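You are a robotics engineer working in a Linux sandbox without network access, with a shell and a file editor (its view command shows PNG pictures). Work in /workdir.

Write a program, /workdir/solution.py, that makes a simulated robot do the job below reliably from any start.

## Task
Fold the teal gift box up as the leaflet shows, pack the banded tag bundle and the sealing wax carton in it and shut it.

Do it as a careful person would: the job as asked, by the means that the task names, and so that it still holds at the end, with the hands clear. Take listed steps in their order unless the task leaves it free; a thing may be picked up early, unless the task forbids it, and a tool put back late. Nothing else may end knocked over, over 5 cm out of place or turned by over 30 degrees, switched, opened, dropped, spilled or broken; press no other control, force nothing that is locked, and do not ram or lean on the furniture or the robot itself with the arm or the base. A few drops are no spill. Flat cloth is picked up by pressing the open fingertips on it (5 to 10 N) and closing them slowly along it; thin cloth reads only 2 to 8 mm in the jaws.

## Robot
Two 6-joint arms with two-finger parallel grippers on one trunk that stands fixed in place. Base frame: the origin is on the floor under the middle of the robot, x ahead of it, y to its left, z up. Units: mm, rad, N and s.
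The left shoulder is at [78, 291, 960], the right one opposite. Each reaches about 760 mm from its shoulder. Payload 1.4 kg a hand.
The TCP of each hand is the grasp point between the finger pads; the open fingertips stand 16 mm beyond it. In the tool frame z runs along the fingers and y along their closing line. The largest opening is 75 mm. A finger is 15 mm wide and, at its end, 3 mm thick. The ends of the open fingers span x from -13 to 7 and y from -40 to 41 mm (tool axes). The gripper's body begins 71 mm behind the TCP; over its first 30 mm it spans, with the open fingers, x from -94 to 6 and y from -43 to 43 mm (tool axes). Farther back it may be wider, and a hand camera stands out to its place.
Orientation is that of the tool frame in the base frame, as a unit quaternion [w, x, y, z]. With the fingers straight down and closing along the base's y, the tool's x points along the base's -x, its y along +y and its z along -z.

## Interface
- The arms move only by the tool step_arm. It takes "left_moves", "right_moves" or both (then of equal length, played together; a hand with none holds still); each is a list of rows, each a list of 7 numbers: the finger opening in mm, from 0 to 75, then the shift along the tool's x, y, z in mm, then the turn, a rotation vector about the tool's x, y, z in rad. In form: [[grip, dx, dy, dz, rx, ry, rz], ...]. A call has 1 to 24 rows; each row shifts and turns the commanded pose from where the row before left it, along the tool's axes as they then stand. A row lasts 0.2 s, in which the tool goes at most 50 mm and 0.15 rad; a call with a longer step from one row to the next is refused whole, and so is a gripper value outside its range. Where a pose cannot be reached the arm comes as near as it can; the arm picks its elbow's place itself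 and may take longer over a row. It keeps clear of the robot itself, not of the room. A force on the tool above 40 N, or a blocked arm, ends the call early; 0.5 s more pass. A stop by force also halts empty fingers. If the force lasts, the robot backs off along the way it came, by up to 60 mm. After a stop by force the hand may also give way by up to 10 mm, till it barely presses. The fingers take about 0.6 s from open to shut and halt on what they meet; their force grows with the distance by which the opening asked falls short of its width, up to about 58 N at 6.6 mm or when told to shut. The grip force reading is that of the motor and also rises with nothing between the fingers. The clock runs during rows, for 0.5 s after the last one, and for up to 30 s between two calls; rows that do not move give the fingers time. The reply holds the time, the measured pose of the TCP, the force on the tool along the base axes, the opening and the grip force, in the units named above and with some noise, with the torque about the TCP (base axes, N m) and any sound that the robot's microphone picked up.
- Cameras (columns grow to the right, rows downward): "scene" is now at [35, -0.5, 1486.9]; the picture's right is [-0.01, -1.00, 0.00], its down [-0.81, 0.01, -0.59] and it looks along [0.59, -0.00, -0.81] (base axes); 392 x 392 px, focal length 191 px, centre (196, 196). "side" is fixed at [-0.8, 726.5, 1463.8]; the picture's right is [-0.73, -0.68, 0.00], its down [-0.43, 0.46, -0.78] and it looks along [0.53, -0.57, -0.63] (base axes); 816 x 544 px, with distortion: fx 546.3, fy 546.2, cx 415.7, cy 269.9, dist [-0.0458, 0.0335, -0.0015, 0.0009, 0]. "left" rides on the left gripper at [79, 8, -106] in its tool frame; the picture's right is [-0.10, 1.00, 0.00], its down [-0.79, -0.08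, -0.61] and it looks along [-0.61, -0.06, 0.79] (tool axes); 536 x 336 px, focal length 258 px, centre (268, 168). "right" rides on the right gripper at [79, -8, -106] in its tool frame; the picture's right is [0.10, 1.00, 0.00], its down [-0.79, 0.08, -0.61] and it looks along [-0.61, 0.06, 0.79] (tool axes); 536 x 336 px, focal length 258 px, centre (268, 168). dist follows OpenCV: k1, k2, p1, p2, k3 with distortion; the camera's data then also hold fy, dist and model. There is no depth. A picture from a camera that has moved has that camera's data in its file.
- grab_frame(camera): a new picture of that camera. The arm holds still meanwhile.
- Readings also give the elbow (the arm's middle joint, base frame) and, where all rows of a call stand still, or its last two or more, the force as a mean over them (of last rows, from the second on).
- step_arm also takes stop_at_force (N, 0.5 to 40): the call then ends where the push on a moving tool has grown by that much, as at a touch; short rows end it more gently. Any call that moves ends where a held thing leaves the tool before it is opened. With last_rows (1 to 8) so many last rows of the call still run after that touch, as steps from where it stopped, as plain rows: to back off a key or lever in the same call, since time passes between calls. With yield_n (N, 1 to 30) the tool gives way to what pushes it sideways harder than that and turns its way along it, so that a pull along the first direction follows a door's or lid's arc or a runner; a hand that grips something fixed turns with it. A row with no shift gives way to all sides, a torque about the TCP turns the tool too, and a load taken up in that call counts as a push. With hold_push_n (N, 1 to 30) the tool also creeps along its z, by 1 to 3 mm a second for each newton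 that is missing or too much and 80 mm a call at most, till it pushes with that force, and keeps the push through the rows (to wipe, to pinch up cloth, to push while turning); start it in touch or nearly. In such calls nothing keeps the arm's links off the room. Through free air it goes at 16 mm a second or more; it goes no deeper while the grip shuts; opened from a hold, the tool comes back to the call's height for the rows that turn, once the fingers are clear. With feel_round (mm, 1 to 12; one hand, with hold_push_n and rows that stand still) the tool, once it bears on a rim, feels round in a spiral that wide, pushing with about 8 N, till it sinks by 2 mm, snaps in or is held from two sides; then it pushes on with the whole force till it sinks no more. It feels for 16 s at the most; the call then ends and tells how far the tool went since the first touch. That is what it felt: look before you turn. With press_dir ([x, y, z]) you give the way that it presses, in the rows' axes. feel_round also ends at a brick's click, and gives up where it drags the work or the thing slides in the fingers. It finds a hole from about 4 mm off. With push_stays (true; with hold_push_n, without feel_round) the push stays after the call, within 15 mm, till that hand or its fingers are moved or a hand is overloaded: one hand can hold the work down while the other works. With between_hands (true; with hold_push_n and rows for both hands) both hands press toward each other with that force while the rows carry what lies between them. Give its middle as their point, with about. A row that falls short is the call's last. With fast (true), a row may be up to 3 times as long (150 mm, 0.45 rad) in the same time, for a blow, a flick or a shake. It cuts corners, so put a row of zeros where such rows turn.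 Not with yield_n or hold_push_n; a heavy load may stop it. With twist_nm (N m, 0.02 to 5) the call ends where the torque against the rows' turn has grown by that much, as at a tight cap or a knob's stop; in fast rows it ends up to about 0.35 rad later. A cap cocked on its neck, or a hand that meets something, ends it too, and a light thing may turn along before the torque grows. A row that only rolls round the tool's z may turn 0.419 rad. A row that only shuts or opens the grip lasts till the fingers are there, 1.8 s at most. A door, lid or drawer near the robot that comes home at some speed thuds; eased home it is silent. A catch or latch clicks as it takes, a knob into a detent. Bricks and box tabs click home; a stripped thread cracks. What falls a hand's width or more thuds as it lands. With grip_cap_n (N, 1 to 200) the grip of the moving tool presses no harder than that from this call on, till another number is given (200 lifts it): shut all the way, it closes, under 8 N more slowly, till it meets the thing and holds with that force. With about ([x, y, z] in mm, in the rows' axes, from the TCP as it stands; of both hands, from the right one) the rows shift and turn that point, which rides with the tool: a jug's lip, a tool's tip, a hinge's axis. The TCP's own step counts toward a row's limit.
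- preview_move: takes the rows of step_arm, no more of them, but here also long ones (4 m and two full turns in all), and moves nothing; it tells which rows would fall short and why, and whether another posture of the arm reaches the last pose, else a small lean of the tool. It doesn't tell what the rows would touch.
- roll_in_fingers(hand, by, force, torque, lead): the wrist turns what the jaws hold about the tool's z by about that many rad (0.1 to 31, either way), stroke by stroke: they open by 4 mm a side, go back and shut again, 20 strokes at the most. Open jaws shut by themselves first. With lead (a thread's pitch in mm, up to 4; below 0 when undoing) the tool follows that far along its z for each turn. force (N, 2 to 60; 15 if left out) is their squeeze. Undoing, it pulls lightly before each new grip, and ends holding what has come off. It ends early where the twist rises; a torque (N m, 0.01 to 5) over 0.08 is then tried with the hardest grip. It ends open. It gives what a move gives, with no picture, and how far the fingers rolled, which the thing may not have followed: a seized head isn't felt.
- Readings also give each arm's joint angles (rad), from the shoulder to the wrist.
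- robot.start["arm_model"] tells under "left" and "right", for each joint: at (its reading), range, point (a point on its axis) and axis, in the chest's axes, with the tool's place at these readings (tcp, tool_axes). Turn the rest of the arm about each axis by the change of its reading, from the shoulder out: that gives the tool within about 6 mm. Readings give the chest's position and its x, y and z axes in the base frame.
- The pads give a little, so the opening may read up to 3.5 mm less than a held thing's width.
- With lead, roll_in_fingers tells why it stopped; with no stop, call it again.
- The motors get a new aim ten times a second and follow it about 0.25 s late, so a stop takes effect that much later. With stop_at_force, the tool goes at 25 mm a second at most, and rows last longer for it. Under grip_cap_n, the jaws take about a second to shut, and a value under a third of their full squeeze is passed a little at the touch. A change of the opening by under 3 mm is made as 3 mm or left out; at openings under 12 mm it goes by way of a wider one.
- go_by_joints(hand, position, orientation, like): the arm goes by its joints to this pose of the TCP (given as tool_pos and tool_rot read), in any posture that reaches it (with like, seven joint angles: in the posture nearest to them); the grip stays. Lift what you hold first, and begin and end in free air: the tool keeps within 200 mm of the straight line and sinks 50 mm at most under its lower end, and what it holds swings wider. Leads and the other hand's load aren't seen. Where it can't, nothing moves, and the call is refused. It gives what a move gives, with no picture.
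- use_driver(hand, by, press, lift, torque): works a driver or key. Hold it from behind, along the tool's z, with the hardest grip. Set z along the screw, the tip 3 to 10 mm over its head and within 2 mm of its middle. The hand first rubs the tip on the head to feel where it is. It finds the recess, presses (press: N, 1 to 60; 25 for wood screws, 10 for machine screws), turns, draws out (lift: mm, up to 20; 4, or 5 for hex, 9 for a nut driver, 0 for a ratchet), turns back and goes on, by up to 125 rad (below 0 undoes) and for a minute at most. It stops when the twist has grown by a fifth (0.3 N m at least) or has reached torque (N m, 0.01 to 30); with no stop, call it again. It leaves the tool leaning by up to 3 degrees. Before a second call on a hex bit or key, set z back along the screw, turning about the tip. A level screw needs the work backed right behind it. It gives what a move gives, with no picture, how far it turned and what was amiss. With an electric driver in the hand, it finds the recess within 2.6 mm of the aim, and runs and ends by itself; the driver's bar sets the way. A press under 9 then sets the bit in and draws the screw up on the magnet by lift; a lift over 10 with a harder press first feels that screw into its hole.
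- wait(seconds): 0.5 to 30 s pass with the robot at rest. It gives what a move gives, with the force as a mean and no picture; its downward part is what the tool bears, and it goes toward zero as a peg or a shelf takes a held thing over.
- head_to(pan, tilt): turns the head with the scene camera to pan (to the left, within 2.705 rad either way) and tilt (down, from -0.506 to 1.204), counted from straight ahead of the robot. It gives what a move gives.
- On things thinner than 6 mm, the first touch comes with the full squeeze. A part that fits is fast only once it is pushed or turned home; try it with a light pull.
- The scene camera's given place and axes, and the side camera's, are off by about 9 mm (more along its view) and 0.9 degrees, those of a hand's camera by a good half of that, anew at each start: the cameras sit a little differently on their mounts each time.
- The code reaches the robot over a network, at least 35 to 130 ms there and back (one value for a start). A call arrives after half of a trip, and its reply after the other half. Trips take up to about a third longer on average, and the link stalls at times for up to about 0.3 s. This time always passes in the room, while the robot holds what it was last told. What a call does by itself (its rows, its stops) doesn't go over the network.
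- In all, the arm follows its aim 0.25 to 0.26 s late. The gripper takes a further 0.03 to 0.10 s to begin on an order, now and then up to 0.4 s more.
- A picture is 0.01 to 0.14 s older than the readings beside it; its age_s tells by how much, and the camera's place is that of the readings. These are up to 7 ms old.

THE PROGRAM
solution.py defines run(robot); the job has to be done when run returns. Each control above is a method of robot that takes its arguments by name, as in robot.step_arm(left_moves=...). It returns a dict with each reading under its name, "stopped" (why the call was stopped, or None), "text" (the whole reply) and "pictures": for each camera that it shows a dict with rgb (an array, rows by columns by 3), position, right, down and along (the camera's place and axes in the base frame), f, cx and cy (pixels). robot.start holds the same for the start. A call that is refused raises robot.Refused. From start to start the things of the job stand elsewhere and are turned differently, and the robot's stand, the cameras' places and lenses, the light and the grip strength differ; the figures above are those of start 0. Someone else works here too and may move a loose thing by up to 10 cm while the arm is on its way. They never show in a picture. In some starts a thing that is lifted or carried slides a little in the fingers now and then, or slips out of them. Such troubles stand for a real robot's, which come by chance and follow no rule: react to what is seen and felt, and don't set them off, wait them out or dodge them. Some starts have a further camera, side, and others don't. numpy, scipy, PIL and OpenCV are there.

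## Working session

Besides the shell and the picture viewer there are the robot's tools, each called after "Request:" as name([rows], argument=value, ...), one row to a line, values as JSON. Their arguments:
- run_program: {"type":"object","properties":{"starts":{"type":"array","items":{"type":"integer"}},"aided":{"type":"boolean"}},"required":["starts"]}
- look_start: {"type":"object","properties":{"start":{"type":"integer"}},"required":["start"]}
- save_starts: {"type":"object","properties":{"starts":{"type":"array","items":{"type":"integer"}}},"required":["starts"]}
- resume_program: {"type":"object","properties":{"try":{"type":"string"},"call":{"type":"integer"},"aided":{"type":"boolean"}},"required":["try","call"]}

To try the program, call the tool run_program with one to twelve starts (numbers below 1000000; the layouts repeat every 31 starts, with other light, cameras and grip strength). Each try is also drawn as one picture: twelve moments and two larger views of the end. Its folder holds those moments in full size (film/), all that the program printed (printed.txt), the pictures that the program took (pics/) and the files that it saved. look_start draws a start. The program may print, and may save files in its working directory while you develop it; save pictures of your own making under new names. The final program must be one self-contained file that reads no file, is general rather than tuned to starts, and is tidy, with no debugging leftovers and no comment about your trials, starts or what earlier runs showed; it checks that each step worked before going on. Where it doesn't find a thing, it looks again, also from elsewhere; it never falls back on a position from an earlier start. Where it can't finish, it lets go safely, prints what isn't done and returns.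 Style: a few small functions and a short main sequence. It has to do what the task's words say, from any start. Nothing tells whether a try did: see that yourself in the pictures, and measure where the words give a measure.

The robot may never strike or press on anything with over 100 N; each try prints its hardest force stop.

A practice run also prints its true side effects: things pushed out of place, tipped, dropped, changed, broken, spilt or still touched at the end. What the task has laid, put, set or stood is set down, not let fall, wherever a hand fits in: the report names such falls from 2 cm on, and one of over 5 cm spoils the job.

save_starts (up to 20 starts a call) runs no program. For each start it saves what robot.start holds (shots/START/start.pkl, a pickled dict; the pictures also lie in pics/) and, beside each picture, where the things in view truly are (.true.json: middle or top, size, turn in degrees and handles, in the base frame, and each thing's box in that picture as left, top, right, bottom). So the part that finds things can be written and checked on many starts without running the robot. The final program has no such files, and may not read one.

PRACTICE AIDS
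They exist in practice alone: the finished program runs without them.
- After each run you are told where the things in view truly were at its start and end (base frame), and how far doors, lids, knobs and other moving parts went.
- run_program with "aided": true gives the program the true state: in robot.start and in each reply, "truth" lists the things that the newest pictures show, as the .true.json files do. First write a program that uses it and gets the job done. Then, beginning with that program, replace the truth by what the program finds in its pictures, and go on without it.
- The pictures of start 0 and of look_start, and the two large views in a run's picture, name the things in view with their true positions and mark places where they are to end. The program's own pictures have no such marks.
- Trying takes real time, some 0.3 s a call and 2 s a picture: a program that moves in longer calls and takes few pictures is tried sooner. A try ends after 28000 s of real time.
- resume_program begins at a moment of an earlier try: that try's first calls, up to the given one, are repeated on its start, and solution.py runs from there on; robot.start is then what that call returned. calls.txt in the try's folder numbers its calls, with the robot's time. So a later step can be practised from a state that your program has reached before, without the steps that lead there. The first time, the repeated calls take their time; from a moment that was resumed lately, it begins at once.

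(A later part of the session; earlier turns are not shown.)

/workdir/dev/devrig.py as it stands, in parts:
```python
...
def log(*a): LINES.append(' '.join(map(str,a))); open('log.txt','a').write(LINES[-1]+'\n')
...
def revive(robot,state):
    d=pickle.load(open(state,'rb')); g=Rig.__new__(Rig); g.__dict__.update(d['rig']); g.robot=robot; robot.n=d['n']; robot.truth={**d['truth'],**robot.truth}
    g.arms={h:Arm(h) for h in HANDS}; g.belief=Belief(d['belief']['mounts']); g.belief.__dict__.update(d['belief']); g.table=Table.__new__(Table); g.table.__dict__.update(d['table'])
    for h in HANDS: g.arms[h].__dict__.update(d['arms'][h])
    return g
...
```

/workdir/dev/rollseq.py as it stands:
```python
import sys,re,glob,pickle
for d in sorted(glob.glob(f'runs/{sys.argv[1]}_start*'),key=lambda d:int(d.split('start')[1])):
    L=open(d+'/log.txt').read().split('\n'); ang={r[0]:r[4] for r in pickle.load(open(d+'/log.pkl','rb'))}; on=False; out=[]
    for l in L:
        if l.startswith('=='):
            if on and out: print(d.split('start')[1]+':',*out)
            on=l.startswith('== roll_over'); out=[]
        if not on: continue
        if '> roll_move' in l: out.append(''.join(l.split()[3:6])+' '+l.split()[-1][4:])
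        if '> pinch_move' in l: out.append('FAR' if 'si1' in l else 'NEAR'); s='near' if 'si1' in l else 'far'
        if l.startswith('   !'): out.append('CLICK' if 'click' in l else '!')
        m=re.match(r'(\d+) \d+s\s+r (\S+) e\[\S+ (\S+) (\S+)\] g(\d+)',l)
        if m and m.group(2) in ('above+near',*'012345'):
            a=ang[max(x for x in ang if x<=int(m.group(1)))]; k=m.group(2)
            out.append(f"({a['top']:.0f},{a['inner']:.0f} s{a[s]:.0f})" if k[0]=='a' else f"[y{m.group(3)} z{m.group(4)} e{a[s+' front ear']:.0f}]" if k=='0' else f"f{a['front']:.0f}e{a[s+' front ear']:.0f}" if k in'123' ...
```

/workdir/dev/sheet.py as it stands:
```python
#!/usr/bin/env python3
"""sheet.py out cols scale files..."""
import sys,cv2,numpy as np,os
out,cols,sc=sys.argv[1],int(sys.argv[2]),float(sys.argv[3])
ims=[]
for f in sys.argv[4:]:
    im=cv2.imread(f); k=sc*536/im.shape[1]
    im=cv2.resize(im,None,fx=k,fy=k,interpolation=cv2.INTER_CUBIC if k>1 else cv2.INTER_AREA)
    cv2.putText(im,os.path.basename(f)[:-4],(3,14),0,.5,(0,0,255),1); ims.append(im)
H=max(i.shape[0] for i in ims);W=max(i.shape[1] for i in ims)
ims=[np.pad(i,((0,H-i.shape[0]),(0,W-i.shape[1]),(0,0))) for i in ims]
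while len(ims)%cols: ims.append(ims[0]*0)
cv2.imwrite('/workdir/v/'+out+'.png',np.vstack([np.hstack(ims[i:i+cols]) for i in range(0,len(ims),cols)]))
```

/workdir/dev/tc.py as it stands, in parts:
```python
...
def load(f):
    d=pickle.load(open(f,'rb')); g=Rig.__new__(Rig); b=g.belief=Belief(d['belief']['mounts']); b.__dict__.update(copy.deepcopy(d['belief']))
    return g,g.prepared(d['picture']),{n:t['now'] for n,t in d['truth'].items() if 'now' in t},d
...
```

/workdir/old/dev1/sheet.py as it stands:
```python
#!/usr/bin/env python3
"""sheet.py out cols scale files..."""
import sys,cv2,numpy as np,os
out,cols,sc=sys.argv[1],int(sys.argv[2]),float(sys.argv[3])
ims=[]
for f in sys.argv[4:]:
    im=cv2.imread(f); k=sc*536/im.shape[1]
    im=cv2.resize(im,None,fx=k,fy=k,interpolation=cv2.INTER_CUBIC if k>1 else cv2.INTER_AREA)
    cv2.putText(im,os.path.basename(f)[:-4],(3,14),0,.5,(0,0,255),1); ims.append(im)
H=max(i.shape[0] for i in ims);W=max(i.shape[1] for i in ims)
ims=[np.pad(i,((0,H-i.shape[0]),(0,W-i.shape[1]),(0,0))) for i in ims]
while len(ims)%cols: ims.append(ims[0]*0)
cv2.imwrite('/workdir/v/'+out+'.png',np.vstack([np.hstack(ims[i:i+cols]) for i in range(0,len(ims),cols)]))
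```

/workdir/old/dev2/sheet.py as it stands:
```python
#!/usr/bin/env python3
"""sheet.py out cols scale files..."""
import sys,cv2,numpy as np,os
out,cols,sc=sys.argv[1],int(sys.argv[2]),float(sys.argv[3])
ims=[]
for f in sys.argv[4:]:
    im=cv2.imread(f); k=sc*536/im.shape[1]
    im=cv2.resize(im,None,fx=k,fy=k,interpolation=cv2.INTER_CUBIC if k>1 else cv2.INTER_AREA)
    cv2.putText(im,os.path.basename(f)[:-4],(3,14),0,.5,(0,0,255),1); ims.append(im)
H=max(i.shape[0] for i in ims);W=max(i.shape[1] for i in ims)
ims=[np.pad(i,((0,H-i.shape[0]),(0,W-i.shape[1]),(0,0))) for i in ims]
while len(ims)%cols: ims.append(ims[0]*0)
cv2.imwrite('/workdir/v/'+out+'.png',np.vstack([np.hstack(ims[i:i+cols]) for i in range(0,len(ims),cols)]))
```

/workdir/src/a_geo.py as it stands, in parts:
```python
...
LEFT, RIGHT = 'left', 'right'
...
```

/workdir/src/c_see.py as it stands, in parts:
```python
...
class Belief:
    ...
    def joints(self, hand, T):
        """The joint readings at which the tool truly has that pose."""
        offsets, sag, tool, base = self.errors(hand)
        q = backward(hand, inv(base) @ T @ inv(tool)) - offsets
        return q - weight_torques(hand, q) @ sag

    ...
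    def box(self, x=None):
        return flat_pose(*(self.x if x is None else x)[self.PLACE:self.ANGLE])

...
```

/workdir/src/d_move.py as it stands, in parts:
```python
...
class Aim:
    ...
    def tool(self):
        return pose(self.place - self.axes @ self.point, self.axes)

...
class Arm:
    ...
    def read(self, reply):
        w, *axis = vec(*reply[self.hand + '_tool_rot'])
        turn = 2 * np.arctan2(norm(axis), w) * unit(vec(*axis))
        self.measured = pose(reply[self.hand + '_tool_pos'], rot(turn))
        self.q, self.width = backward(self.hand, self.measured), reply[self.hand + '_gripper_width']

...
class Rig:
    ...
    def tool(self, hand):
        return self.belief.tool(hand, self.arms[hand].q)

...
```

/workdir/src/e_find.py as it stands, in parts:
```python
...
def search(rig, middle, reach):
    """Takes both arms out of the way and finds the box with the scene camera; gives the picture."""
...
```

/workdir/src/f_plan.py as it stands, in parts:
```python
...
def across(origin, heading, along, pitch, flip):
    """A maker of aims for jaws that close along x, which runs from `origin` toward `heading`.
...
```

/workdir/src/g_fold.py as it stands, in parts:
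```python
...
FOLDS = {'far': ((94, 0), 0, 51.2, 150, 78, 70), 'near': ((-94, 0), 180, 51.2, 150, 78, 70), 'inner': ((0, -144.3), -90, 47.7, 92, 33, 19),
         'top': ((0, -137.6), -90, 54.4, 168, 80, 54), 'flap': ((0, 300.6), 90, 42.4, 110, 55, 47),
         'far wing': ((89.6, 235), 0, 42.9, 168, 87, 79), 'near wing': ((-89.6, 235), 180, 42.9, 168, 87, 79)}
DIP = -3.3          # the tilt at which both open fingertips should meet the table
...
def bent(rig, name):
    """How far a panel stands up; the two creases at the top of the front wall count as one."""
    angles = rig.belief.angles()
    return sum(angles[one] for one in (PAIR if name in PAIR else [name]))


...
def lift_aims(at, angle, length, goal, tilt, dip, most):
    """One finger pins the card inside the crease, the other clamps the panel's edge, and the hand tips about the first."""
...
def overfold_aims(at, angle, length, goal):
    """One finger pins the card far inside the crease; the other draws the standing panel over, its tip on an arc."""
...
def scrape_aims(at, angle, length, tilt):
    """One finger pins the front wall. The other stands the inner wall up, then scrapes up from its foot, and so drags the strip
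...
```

```bash
cd /workdir; python3 - <<'EOF'
import pickle,numpy as np
L=pickle.load(open('runs/068_start14/log.pkl','rb'))
for n,name,kw,r,a in L:
    if n in(109,111,119,123,126,127,128,129,143,144,145,152,153,154) or 77<n<94 and name=='step_arm':
        print(n,len(kw.get('left_moves',[])),r['left_tool_pos'],r['left_joint angles'],r['left_wrist_force'],r['left_gripper_width'],str(r['stopped'])[:230] if r['stopped'] else '')
EOF
python3 dev/sheet.py s14 3 0.8 runs/068_start14/fit1{25,38,42,47,51,60}.jpg
```

```text
79 1 [459.0, 319.0, 848.4] [-0.164, 0.517, 0.0, 1.714, 0.791, 1.543, 1.267] [3.2, 0.2, -2.8] 0.0 
80 6 [563.3, 256.0, 848.1] [0.007, 1.028, 0.0, 0.813, 1.251, 1.588, 1.419] [-10.2, 0.2, -0.8] 75.0 
81 1 [566.9, 255.3, 838.3] [0.007, 1.038, 0.0, 0.831, 1.211, 1.587, 1.419] [2.4, -0.2, 1.1] 75.0 
83 13 [563.6, 257.7, 763.1] [0.009, 1.161, 0.0, 0.89, 1.073, 1.604, 1.405] [-3.3, -1.3, 18.7] 74.5 
84 6 [547.4, 260.2, 763.0] [0.005, 1.112, 0.0, 0.99, 1.054, 1.606, 1.405] [6.1, 0.1, 19.4] 31.1 
85 22 [553.4, 257.4, 831.0] [-0.012, 0.686, 0.0, 1.566, 0.529, 1.538, 1.4] [-6.1, 0.3, 0.8] 74.5 
86 2 [556.8, 257.0, 846.1] [0.0, 0.845, 0.0, 1.169, 0.965, 1.573, 1.408] [-7.1, 0.6, -0.6] 74.5 
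88 11 [538.6, 262.5, 769.5] [-0.007, 0.922, 0.0, 1.342, 0.759, 1.587, 1.393] [4.1, 0.2, 15.6] 74.3 
89 24 [504.6, 266.9, 778.4] [-0.054, 0.588, 0.0, 2.115, -0.12, 1.484, 1.367] [-0.1, -0.3, 9.5] 23.5 
90 18 [537.6, 259.2, 846.7] [-0.005, 0.764, 0.0, 1.309, 0.909, 1.571, 1.4] [-6.8, 0.9, 0.1] 75.0 
92 11 [524.1, 265.2, 769.0] [-0.01, 0.871, 0.0, 1.438, 0.714, 1.59, 1.389] [4.0, -0.3, 16.5] 74.8 
93 23 [494.4, 268.7, 779.8] [-0.063, 0.559, 0.0, 2.168, -0.148, 1.477, 1.36] [2.6, 0.7, 9.3] 30.7 
109 13 [395.4, 338.9, 762.7] [-0.206, 0.578, 0.0, 2.005, 0.478, 1.592, 0.883] [2.0, 0.2, 19.1] 75.0 
111 6 [396.5, 337.6, 762.3] [-0.208, 0.581, 0.0, 2.002, 0.476, 1.58, 0.881] [0.1, 0.1, 21.3] 61.7 
119 6 [405.9, 334.0, 762.7] [-0.188, 0.616, 0.0, 1.939, 0.524, 1.59, 0.901] [0.0, 0.6, 22.4] 66.1 
123 6 [407.1, 333.9, 762.8] [-0.185, 0.623, 0.0, 1.923, 0.539, 1.597, 0.906] [1.9, 0.2, 22.8] 58.8 
126 13 [412.3, 332.2, 763.5] [-0.18, 0.613, 0.0, 1.937, 0.506, 1.592, 0.916] [0.2, -1.8, 18.8] 74.1 
127 6 [413.6, 329.2, 762.6] [-0.173, 0.641, 0.0, 1.895, 0.552, 1.587, 0.922] [1.7, 0.7, 20.8] 63.0 
128 18 [425.4, 318.4, 775.9] [-0.042, 1.059, 0.0, 1.15, 1.349, 1.822, 1.107] [0.3, 0.1, 1.5] 47.7 stopped in row 10 (left hand): the force on the tool passed its limit at 40 N (the readings are from after the stop); the commanded pose is now the measured one
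129 5 [427.2, 326.2, 831.9] [-0.136, 0.555, 0.0, 1.705, 0.857, 1.644, 0.967] [7.6, 0.0, -2.8] 74.5 
143 11 [433.3, 306.6, 770.8] [0.11, 0.593, 0.0, 1.953, 0.588, 1.606, -1.899] [0.4, 0.9, 14.7] 74.5 
144 22 [464.0, 296.0, 773.3] [0.188, 1.14, 0.0, 1.031, 1.443, 1.745, -1.735] [2.2, -0.6, 2.1] 23.3 stopped in row 15 (left hand): the force on the tool passed its limit at 44 N (the readings are from after the stop); the commanded pose is now the measured one
145 6 [437.2, 307.4, 833.8] [0.098, 0.485, 0.0, 1.82, 0.859, 1.59, -1.925] [2.6, -0.8, -1.8] 75.0 
152 11 [458.9, 290.3, 772.4] [0.279, 0.712, 0.0, 1.859, 0.539, 1.937, -1.669] [1.5, -0.4, 14.1] 75.0 
153 22 [492.5, 283.7, 779.0] [0.295, 1.227, 0.0, 0.923, 1.436, 2.005, -1.59] [-1.3, 0.2, 2.7] 31.9 stopped in row 14 (left hand): the force on the tool passed its limit at 43 N (the readings are from after the stop); the commanded pose is now the measured one
154 5 [462.9, 288.6, 832.6] [0.265, 0.599, 0.0, 1.745, 0.791, 1.895, -1.667] [4.9, -2.3, -1.7] 75.0 
```

View /workdir/v/s14.png

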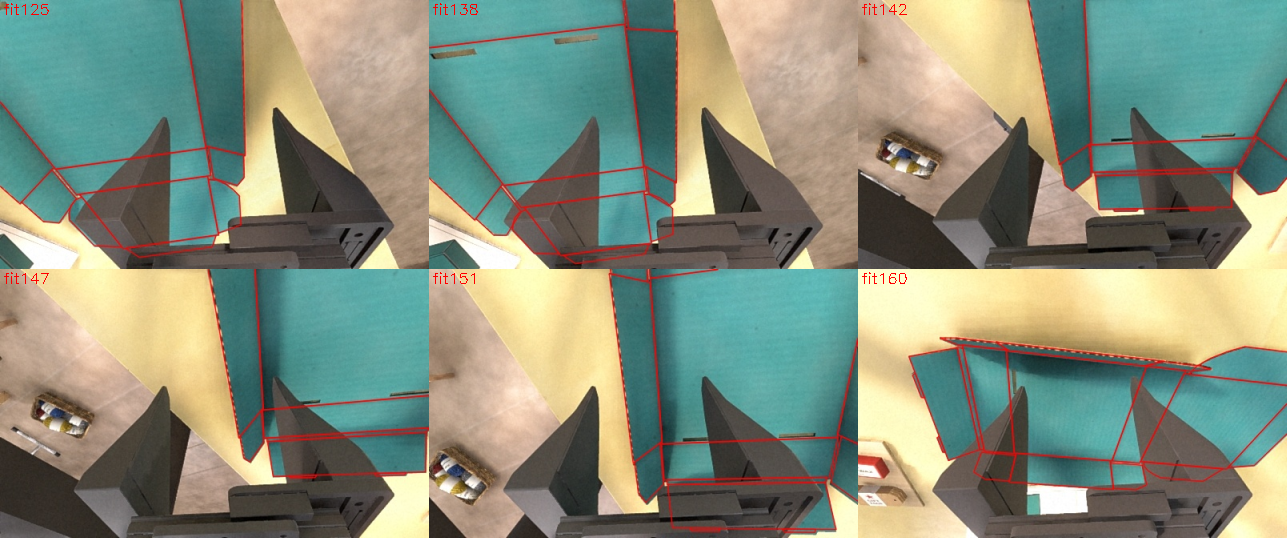

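```bash
cd /workdir; python3 - <<'EOF'
import pickle,numpy as np,glob,re
for d in sorted(glob.glob('runs/06[58]_start*')):
    try: L=pickle.load(open(d+'/log.pkl','rb'))
    except Exception: continue
    lines=open(d+'/log.txt').read().split('\n')
    for n,name,kw,r,a in L:
        s=r.get('stopped')
        if s and 'left the tool' not in s and not('068_start14' in d and 160<n<400):
            h='left' if '(left' in s else 'right'
            i=[k for k,l in enumerate(lines) if l.startswith(f'   !{n} stopped')][0]
            head=[l for l in lines[:i] if l.startswith('==')][-1]
            nxt=[l for l in lines[i+1:i+4] if not l.startswith('   ')][0].split()
            q=r[h+'_joint angles']
            print(d[5:].replace('_start','/'),n,head[3:],h[0],' '.join(nxt[2:4]),re.sub(r'stopped in |\(\w+ hand\): |the force on the tool passed its limit|\(the readings.*|; the comm.*|the arm was ','',s)[:40],np.round([q[1],q[3],q[4],q[5]],2))
EOF
```

```text
065/11 102 fold far l l fold+free row 14  at 40 N  [ 0.59  2.29 -0.54  1.77]
065/11 319 click_home r r press+up row 21 blocked [1.45 0.29 1.42 2.12]
065/11 320 click_home r r press+up row 15 blocked (hand on something outsid [1.42 0.39 1.36 2.06]
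065/11 321 click_home r r press+up row 16 blocked (hand on something outsid [1.46 0.34 1.4  2.14]
065/11 322 click_home r r press+up row 16 blocked (hand on something outsid [1.45 0.34 1.39 2.15]
065/11 323 click_home r r press+up row 14 blocked (hand on something outsid [1.44 0.35 1.38 2.12]
065/11 324 click_home r r press+up row 16 blocked (hand on something outsid [1.46 0.32 1.48 2.12]
065/11 390 click_home r r press+up row 21 blocked [0.91 1.46 0.27 1.9 ]
065/14 131 fold near l l fold+more+free row 16  at 40 N  [1.15 1.03 1.44 1.81]
065/23 109 fold near l l fold+more+free row 15  at 40 N  [1.3  0.87 1.56 0.96]
065/27 358 click_home r r press+up row 13 blocked [0.98 1.29 0.45 2.06]
065/27 359 click_home r r press+up row 12 blocked [0.97 1.3  0.45 2.07]
065/27 360 click_home r r press+up row 13 blocked [0.98 1.3  0.46 2.08]
065/27 361 click_home r r press+up row 12 blocked [0.98 1.32 0.44 2.1 ]
065/27 362 click_home r r press+up row 15 blocked [0.97 1.32 0.58 2.15]
065/27 409 click_home r r press+up row 19  at 40 N  [0.91 1.44 0.26 2.  ]
065/27 410 click_home r r press+up row 13 blocked [0.88 1.49 0.24 2.  ]
065/27 411 click_home r r press+up row 12 blocked [0.89 1.46 0.28 2.  ]
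065/27 412 click_home r r press+up row 13 blocked [0.89 1.48 0.27 2.05]
065/27 413 click_home r r press+up row 14 blocked [0.9  1.5  0.38 2.11]
065/27 414 click_home r r press+up row 17 blocked [0.9  1.46 0.39 2.08]
065/28 312 click_home r r press+up row 13 blocked [0.85 1.58 0.31 2.02]
065/28 313 click_home r r press+up row 13 blocked [0.84 1.59 0.35 2.  ]
065/28 314 click_home r r press+up row 13 blocked [0.84 1.59 0.38 2.04]
065/28 315 click_home r r press+up row 13 blocked [0.85 1.61 0.37 2.07]
065/28 316 click_home r r press+up row 16 blocked [0.85 1.57 0.38 2.04]
065/28 360 click_home r r press+up row 18 blocked [0.79 1.73 0.16 1.93]
065/28 361 click_home r r press+up row 13 blocked [0.78 1.72 0.2  1.92]
065/28 362 click_home r r press+up row 13 blocked [0.78 1.73 0.23 1.96]
065/28 363 click_home r r press+up row 19 blocked [0.78 1.76 0.2  1.99]
065/28 364 click_home r r press+up row 16 blocked [0.78 1.72 0.21 1.95]
065/28 409 click_home r r press+up row 17 blocked [0.83 1.66 0.18 1.95]
065/28 410 click_home r r press+up row 12 blocked [0.82 1.63 0.25 1.92]
065/28 411 click_home r r press+up row 13 blocked [0.82 1.65 0.24 1.96]
065/28 412 click_home r r press+up row 17 blocked [0.82 1.68 0.22 1.98]
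065/28 413 click_home r r press+up row 16 blocked [0.83 1.62 0.28 1.95]
065/28 455 click_home r r press+up row 24 blocked [0.76 1.78 0.03 1.84]
065/6 106 fold near l l fold+free row 12  at 40 N  [0.85 1.65 1.25 1.83]
065/6 115 fold near l l fold+free row 6  at 40 N  [0.5  2.12 0.7  1.69]
065/6 314 click_home r r press+up row 21 blocked [0.88 1.5  0.19 2.  ]
065/8 286 click_home r r press+up row 22 blocked [0.94 1.39 0.3  2.  ]
068/14 128 fold near l l fold+free row 10  at 40 N  [1.06 1.15 1.35 1.82]
068/14 144 fold near l l fold+more+free row 15  at 44 N  [1.14 1.03 1.44 1.74]
068/14 153 fold near l l fold+more+free row 14  at 43 N  [1.23 0.92 1.44 2.  ]
068/14 616 click_home r r press+up row 12 blocked [0.94 1.38 0.36 2.08]
068/14 618 click_home r r press+up row 12 blocked [0.92 1.39 0.37 1.95]
068/14 620 click_home r r press+up row 13 blocked [0.92 1.4  0.39 1.97]
068/15 78 fold near l l fold+free row 11  at 40 N  [1.03 1.22 1.46 1.48]
068/15 513 lower_lid l r over+home row 14  at 40 N  [0.73 1.55 0.79 1.26]
068/16 108 fold near l l fold+more+free row 16  at 40 N  [0.92 1.49 1.31 1.92]
068/16 144 fold_ears r r above+down+hold row 11 blocked (hand on something outsid [1.01 1.39 0.09 2.13]
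068/16 150 fold_ears r r above+down+hold row 11 blocked (hand on something outsid [1.01 1.38 0.11 2.13]
068/17 257 click_home r r press+up row 24 blocked [0.84 1.59 0.14 1.88]
068/17 356 fold near wing l l fold+more+free row 10  at 40 N  [0.76 1.69 1.01 1.56]
068/5 187 fold top l l grip row 6  at 40 N  [0.63 1.87 0.53 1.28]
068/5 342 click_home r r press+up row 12 blocked [1.03 1.19 0.56 2.01]
068/5 344 click_home r r press+up row 12 blocked [1.02 1.2  0.54 1.98]
068/5 346 click_home r r press+up row 13 blocked [1.02 1.22 0.52 2.03]
068/6 56 fold far l l fold+free row 12  at 40 N  [ 0.42  2.7  -0.76  1.59]
068/6 301 click_home r r press+up row 21 blocked [0.99 1.3  0.36 2.1 ]
068/9 35 fold inner l l above+land row 6  at 40 N  [1.17 0.88 1.07 1.74]
068/9 42 fold inner l l above+land row 6  at 40 N  [1.18 0.86 1.08 1.74]
068/9 315 click_home r r press+up row 24 blocked [ 0.68  1.92 -0.1   1.85]
068/9 317 click_home r r press+up row 12 blocked [ 0.67  1.94 -0.11  1.84]
```

```bash
cd /workdir; cat > /tmp/g8.py <<'EOF'
import os,sys; os.environ['OMP_NUM_THREADS']='1'; os.chdir('/tmp')
import glob,re
exec(''.join(open(f).read() for f in sorted(glob.glob('/workdir/src/[a-y]_*.py')))+open('/workdir/dev/devrig.py').read())
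class R: truth={}
rows=[]
for d in sorted(glob.glob('/workdir/runs/06[58]_start*')):
    lines=open(d+'/log.txt').read().split('\n'); name=None; look=None
    g=revive(R(),sorted(glob.glob(d+'/state*.pkl'))[0])
    for i,l in enumerate(lines):
        if l.startswith('== '): name=l[8:] if l.startswith('== fold ') else None
        m=re.match(r'(\d+) \d+s look',l)
        if m: look=int(m[1])
        m=re.match(r'  > fold_move l al(\S+) pi(\S+) fl(\S+) le(\S+) s(\S+)',l)
        if m: opt=dict(zip(('along','pitch','flip','less'),map(int,m.groups()[:4]))); sc=float(m[5])
        if name and re.search(r' l fold\+',l) and not('068_start14' in d and look>160 and look<400):
            P=pickle.load(open(f'{d}/look{look:03d}.pkl','rb')); g.belief.__dict__.update(P['belief'])
            origin,heading,length,goal=FOLDS[name][:4]; at=across(origin,heading,opt['along'],opt['pitch'],opt['flip']); a=bent(g,name)
            st=overfold_aims(at,max(a,38),length,goal) if 'more' in l else scrape_aims(at,a,length,44-opt['less']) if name=='top' else lift_aims(at,min(a,38),length,goal,44-opt['less'],DIP,30)
            q=g.belief.joints(LEFT,g.belief.box()@st['fold'][-1].tool())
            rows.append((q[3],q[2],'stopped' in lines[i-1] and 'force' in lines[i-1],name,d[-11:],'more' in l,opt['less']))
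rows.sort(reverse=True)
print(len(rows))
for lo,hi in ((1.35,2),(1.25,1.35),(1.15,1.25),(1.05,1.15),(.9,1.05),(-2,.9)):
    r=[x for x in rows if lo<=x[0]<hi]; print(lo,hi,len(r),'stops',sum(x[2] for x in r),'q3',np.round(np.percentile([x[1] for x in r],[0,50,100]),2) if r else '', {n:sum(x[3]==n for x in r) for n in FOLDS if any(x[3]==n for x in r)})
for x in rows:
    if x[2]: print(np.round(x[:2],2),x[3:])
EOF
python3 /tmp/g8.py
```

```text
651
1.35 2 122 stops 6 q3 [0.93 1.28 1.6 ] {'near': 49, 'flap': 2, 'near wing': 71}
1.25 1.35 70 stops 1 q3 [1.06 1.37 1.7 ] {'near': 58, 'near wing': 12}
1.15 1.25 32 stops 3 q3 [1.23 1.53 1.8 ] {'near': 17, 'near wing': 15}
1.05 1.15 25 stops 0 q3 [1.29 1.58 1.75] {'near': 14, 'flap': 7, 'near wing': 4}
0.9 1.05 16 stops 0 q3 [1.37 1.6  1.83] {'flap': 14, 'near wing': 2}
-2 0.9 386 stops 2 q3 [1.33 2.12 2.77] {'far': 126, 'inner': 51, 'top': 65, 'flap': 51, 'far wing': 93}
[1.45 0.98] ('near', '065_start23', True, 0)
[1.44 0.93] ('near', '068_start14', True, 0)
[1.42 1.05] ('near', '065_start14', True, 0)
[1.4 1.2] ('near', '068_start15', False, 15)
[1.4  1.08] ('near', '068_start14', True, 0)
[1.38 1.27] ('near wing', '068_start17', True, 0)
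[1.32 1.18] ('near', '068_start14', False, 15)
[1.24 1.63] ('near', '/065_start6', False, 8)
[1.22 1.67] ('near', '/065_start6', False, 8)
[1.21 1.53] ('near', '068_start16', True, 0)
[-0.46  2.25] ('far', '065_start11', False, 0)
[-0.76  2.69] ('far', '/068_start6', False, 0)
```

```bash
cd /workdir; python3 dev/rollseq.py 068 2>&1 | cut -c1-260 | head -60; for s in 5 9 6 17; do echo "--- $s"; awk '/== click_home/{p=1} p{print} /MARK click_home/{p=0}' runs/068_start$s/log.txt | cut -c1-140; done
```

```text
2: al12pi-20s0.07 0.01 FAR (46,39 s79) [y3 z7 e102] f89e98 f81e88 f87e89 78,91w16 77,92w14 71,109w9
4: al12pi-30s0.03 0.03 FAR (5,76 s80) [y3 z8 e91] f84e88 f84e88 f91e97 19,121w22 54,124w8
5: al12pi-20s0.06 0.04 FAR (2,50 s82) [y3 z8 e90] ! f68e83 f49e78 f74e85 1,50w35
5: al12pi-20s0.07 0.04 FAR (1,49 s82) [y6 z17 e90] f80e87 f60e84 f73e96 -1,119w45
5: al12pi-20s0.07 0.04 FAR (2,73 s79) [y3 z10 e90] f90e90 f90e90 f90e90 9,113w24 26,118w17 50,125w9
5: al12pi-20s0.07 0.06 FAR (27,69 s80) [y4 z3 e103] f76e87 f77e87 f82e89 46,123w14 59,120w8
6: al12pi-20s0.06 0.01 FAR (45,40 s80) [y3 z9 e101] f87e95 f82e88 f87e89 76,94w16 70,110w9
7: al12pi-20s0.08 0.01 FAR (50,37 s80) [y6 z4 e104] f86e93 f82e88 f87e89 81,86w17 75,105w9
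9: al12pi-20s0.07 0.05 FAR (19,62 s81) [y6 z4 e92] f82e88 f81e87 ! f88e89 40,116w20 59,121w8
10: al0pi0s0.12 0.02 FAR (30,48 s79) [y5 z4 e94] f88e90 f86e89 f90e93 35,107w21 59,120w8
12: al12pi-20s0.06 0.04 FAR (39,47 s81) [y2 z9 e96] f88e91 f86e89 f87e89 67,104w15 71,109w8
14: al12pi-20s0.07 0.00 FAR (22,37 s76) [y5 z9 e96] f90e98 f82e88 ! f89e97 40,110w20 59,120w8
15: al0pi-30s0.08 0.04 FAR (32,52 s79) [y2 z8 e98] f90e97 f84e88 f91e97 37,107w21 59,120w8
16: al12pi-20s0.06 0.02 FAR (46,39 s79) [y3 z9 e103] f90e101 f82e90 f88e91 77,92w15 76,94w14 69,110w9
17: al12pi-20s0.06 0.04 FAR (48,39 s79) [y5 z0 e103] f86e93 f82e88 f87e89 78,91w17 73,107w9
--- 5
== click_home
338 658s   r lean e[7 -7 2] g11/10   top=55 inner=122 box[388 181 17]
339 662s   r open e[6 -12 -1] g68/2   top=51 box[389 175 18]
341 669s   r press+up e[-6 -17 -22] g68/1   top=55 far=90 box[389 171 19]
   !342 stopped: stopped in row 12 (right hand): the arm was blocked; the commanded pose is now t
342 672s   r press+up e[-4 -11 -30] g68/0   top=51 inner=120
343 674s   r up e[-8 -15 -21] g68/0  h[-1 -3 1] back=2 far=92 inner=123
   !344 stopped: stopped in row 12 (right hand): the arm was blocked; the commanded pose is now t
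344 677s   r press+up e[-5 -3 -30] g68/0   back=0 top=45 far=89 inner=115
345 678s   r up e[-8 -14 -20] g68/1  h[-3 -4 -0] far=92 inner=124
   !346 stopped: stopped in row 13 (right hand): the arm was blocked; the commanded pose is now t
346 682s   r press+up e[-1 -9 -28] g68/0   top=47 far=89 inner=118
347 683s   r up e[-12 -17 -23] g68/0  h[-8 -6 0] top=49 inner=123 box[380 165 19]
352 693s look s 198/239 d[2 1 -0] E[-3 8 1] W fbe:-5/86 | near=82 nfe=81 front=52 top=30 far=81 inner=73 ffe=80 box[415 113 23]
352 693s MARK click_home 
== click_home
380 737s   r lean e[-0 -7 -9] g10/10   box[413 106 23]
381 741s   r open e[-0 -13 -7] g68/3   box[415 100 25]
   !382 heard: click, click
383 748s   r press+up e[-4 -16 -6] g68/0   top=82 inner=98
385 752s MARK click_home box[416 111 22]
--- 9
== click_home
313 600s   r lean e[2 -3 -6] g10/10   
314 604s   r open e[0 -8 -3] g68/2   top=56 box[380 88 41]
   !315 stopped: stopped in row 24 (right hand): the arm was blocked; the commanded pose is now t
315 610s   r press+up e[2 -2 -20] g68/0   inner=106 top=54 front=89 back=2 box[391 83 43]
316 612s   r up e[-16 -11 -12] g68/0  h[-6 -6 0] inner=121 top=58 front=91 box[379 86 41]
   !317 stopped: stopped in row 12 (right hand): the arm was blocked; the commanded pose is now t
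   !317 heard: click, click
317 615s   r press+up e[-4 -6 -25] g68/1   inner=99 top=80 back=-0
318 616s   r up e[-20 -11 -15] g68/0  h[-5 -7 1] 
320 620s MARK click_home box[378 94 39]
--- 6
== click_home
299 592s   r lean e[2 -8 -10] g11/9   far=89 top=74 inner=106 box[373 193 23]
300 596s   r open e[1 -14 -7] g68/3   box[374 186 24]
   !301 stopped: stopped in row 21 (right hand): the arm was blocked; the commanded pose is now t
   !301 heard: click, click
301 601s   r press+up e[1 -11 -24] g68/1   top=83 inner=96
302 603s   r up e[-16 -16 -19] g68/0  h[-1 -5 -0] 
304 606s MARK click_home box[372 196 22]
--- 17
== click_home
255 513s   r lean e[2 -8 -9] g11/9   top=76 inner=105 box[432 97 30]
256 517s   r open e[3 -12 -3] g68/2   box[435 92 31]
   !257 stopped: stopped in row 24 (right hand): the arm was blocked; the commanded pose is now t
   !257 heard: click, click
257 523s   r press+up e[3 -9 -18] g68/0   top=82 inner=97
258 525s   r up e[-10 -14 -9] g68/0  h[-3 -6 -0] 
260 528s MARK click_home box[433 98 29]
```

```bash
cd /workdir; for s in 2 10; do echo "=== $s"; awk '/== pack/{p=1} p{print} /MARK pack/{exit}' runs/068_start$s/log.txt | grep -v "> put_move" | cut -c1-150; done
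```

```text
=== 2
== pack
  > pinch_move l si-1 al0 pi0 fl1 ti0 s0.14 c0.00 pair0.00
370 777s SHIFT [494 124 28] -> [374 -36 10] 
374 783s look l 58/95 d[-2 1 0] E[5 12 2]  | 
375 785s   l above+down e[-1 1 2] g40/0   
376 788s   l grip e[-1 2 -0] g2/32   box[490 112 26]
377 789s   l hold e[-1 1 -0] g2/31   
380 794s look l 54/92 d[-7 2 0] E[14 6 1] W near:80/89 | box[367 -43 9]
  > slide r le10 ro-60 s-0.24 c0.09 pair-0.24
  > plan_transfer r fl0 sk0 ti0 pi10 s-0.01 c0.14 pair0.00
386 805s locate bundle r 0.04 [267 24 0] true[461 -191 764 178] 
  > plan_transfer r fl0 sk0 ti0 pi10 s0.02 c0.12 pair0.00
392 815s locate bundle r 0.08 [292 23 10] true[461 -191 764 178] 
  > slide r le10 ro0 s-0.24 c0.11 pair-0.24
  > plan_transfer r fl0 sk0 ti-6 pi10 s-0.01 c0.14 pair0.00
398 824s locate bundle r 0.05 [267 -11 24] true[461 -191 764 178] 
  > slide r le10 ro0 s-0.23 c0.11 pair-0.23
  > plan_transfer r fl0 sk0 ti6 pi10 s-0.00 c0.14 pair0.00
403 833s locate bundle r 0.07 [292 20 8] true[461 -191 764 178] 
  > plan_transfer r fl0 sk0 ti0 pi10 s0.01 c0.13 pair0.00
408 842s locate bundle r 0.06 [269 -24 -14] true[461 -191 764 178] 
  > plan_transfer r fl0 sk0 ti0 pi0 s0.14 c0.00 pair0.00
414 851s locate carton r 0.38 [467 -280 -8] true[453 -291 764 171] 
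416 853s   r above+down e[0 3 1] g66/0   
417 856s   r grip e[-1 3 -1] g41/13   
419 857s   r lift e[1 4 -2] g41/12   carton[455 -289 839 171]
421 859s look r 75/118 d[4 -3 -0] E[9 7 2] W near:83/89 | carton[376 -75 837 -171]
423 863s   r above+down e[1 1 1] g41/12   carton[375 -75 761 -171]
425 865s look r 84/112 d[2 -1 -0] E[6 8 2] W near:84/89 | 
426 865s locate carton r 0.33 [383 -65 11] true[375 -75 761 -171] 
  > slide r le10 ro0 s-0.21 c0.09 pair-0.21
  > plan_transfer r fl0 sk0 ti6 pi10 s-0.02 c0.15 pair0.00
431 874s locate bundle r 0.07 [293 20 10] true[461 -191 764 178] 
  > plan_transfer r fl0 sk28 ti0 pi0 s0.04 c0.09 pair0.00
436 882s locate bundle r 0.07 [280 27 20] true[461 -191 764 178] 
  > plan_transfer r fl0 sk0 ti0 pi0 s0.13 c0.00 pair0.00
442 890s locate bundle r 0.35 [481 -181 0] true[461 -191 764 178] 
444 892s   r above+down e[1 1 -0] g72/0   
445 895s   r grip e[-0 -1 -2] g48/14   
447 896s   r lift e[-0 -1 -3] g48/14   bundle[462 -194 838 178]
449 898s look r 105/149 d[-1 1 -1] E[7 7 1] W near:84/89 | bundle[354 -7 836 -171]
451 902s   r above+down e[-0 -0 1] g48/14   bundle[353 -9 763 -172]
453 904s look r 104/152 d[-0 1 -0] E[7 7 1] W near:84/89 | 
454 904s locate bundle r 0.33 [367 1 10] true[353 -9 761 -172] 
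454 904s MARK pack 
=== 10
== pack
  > plan_transfer r fl0 sk0 ti0 pi-10 s0.12 c0.01 pair0.00
428 867s locate carton r 0.41 [534 -200 -16] true[537 -206 764 -18] 
430 869s   r above+down e[-4 1 -3] g66/0   
431 872s   r grip e[-5 -0 -4] g41/12   
433 873s   r lift e[-5 0 -9] g41/11   carton[536 -207 834 -17]
435 879s look r 66/110 d[-2 0 -1] E[-10 3 1] W top:84/79 inner:96/100 | carton[304 95 831 157]
437 882s   r above+down e[-2 1 4] g41/12   carton[306 97 762 158]
439 884s look r 77/107 d[-2 -0 -0] E[-8 2 0] W top:84/79 inner:96/100 | 
440 884s locate carton r 0.32 [297 101 -20] true[306 97 761 158] 
  > slide r le10 ro0 s-0.91 c0.01 pair-0.91
  > slide r le10 ro0 s-0.91 c0.01 pair-0.91
  > plan_transfer r fl0 sk0 ti-6 pi0 s-0.92 c0.02 pair0.00
   UNREACHABLE right -0.13 [0.48 1.44 0.25 1.61 1.62 0.77]
   UNREACHABLE right -0.13 [0.48 1.43 0.25 1.53 1.62 0.77]
445 895s locate bundle r 0.00 [823 130 -54] true[513 -303 764 -11] 
  > slide r le10 ro0 s-0.91 c0.01 pair-0.91
  > slide r le10 ro0 s-0.91 c0.01 pair-0.91
  > plan_transfer r fl0 sk0 ti-6 pi0 s-0.92 c0.02 pair0.00
   UNREACHABLE right -0.13 [0.48 1.44 0.25 1.61 1.62 0.77]
   UNREACHABLE right -0.13 [0.48 1.43 0.25 1.53 1.62 0.77]
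451 906s locate bundle r 0.00 [823 130 -54] true[513 -303 764 -11] 
  > slide r le10 ro0 s-0.91 c0.01 pair-0.91
  > slide r le10 ro0 s-0.91 c0.01 pair-0.91
  > plan_transfer r fl0 sk0 ti-6 pi0 s-0.92 c0.02 pair0.00
   UNREACHABLE right -0.13 [0.48 1.44 0.25 1.61 1.62 0.77]
   UNREACHABLE right -0.13 [0.48 1.43 0.25 1.53 1.62 0.77]
457 917s locate bundle r 0.00 [823 129 -54] true[513 -303 764 -11] 
  > plan_transfer r fl0 sk0 ti-6 pi0 s0.11 c0.02 pair0.00
463 925s locate bundle r 0.28 [505 -297 -10] true[513 -303 764 -11] 
465 927s   r above+down e[0 -2 -2] g72/0   
466 930s   r grip e[-1 -3 -4] g48/14   
468 932s   r lift e[-1 -3 -8] g48/14   bundle[512 -306 836 -10]
470 937s look r 85/148 d[1 -1 -0] E[-8 3 1] W top:84/79 inner:96/100 | bundle[332 160 843 158]
472 940s   r above+down e[-2 -2 -1] g48/13   bundle[330 157 761 158]
474 942s look r 88/136 d[0 0 -0] E[-8 3 1] W top:84/79 inner:96/100 | 
475 942s locate bundle r 0.36 [328 158 -21] true[330 157 761 158] 
475 942s MARK pack 
```

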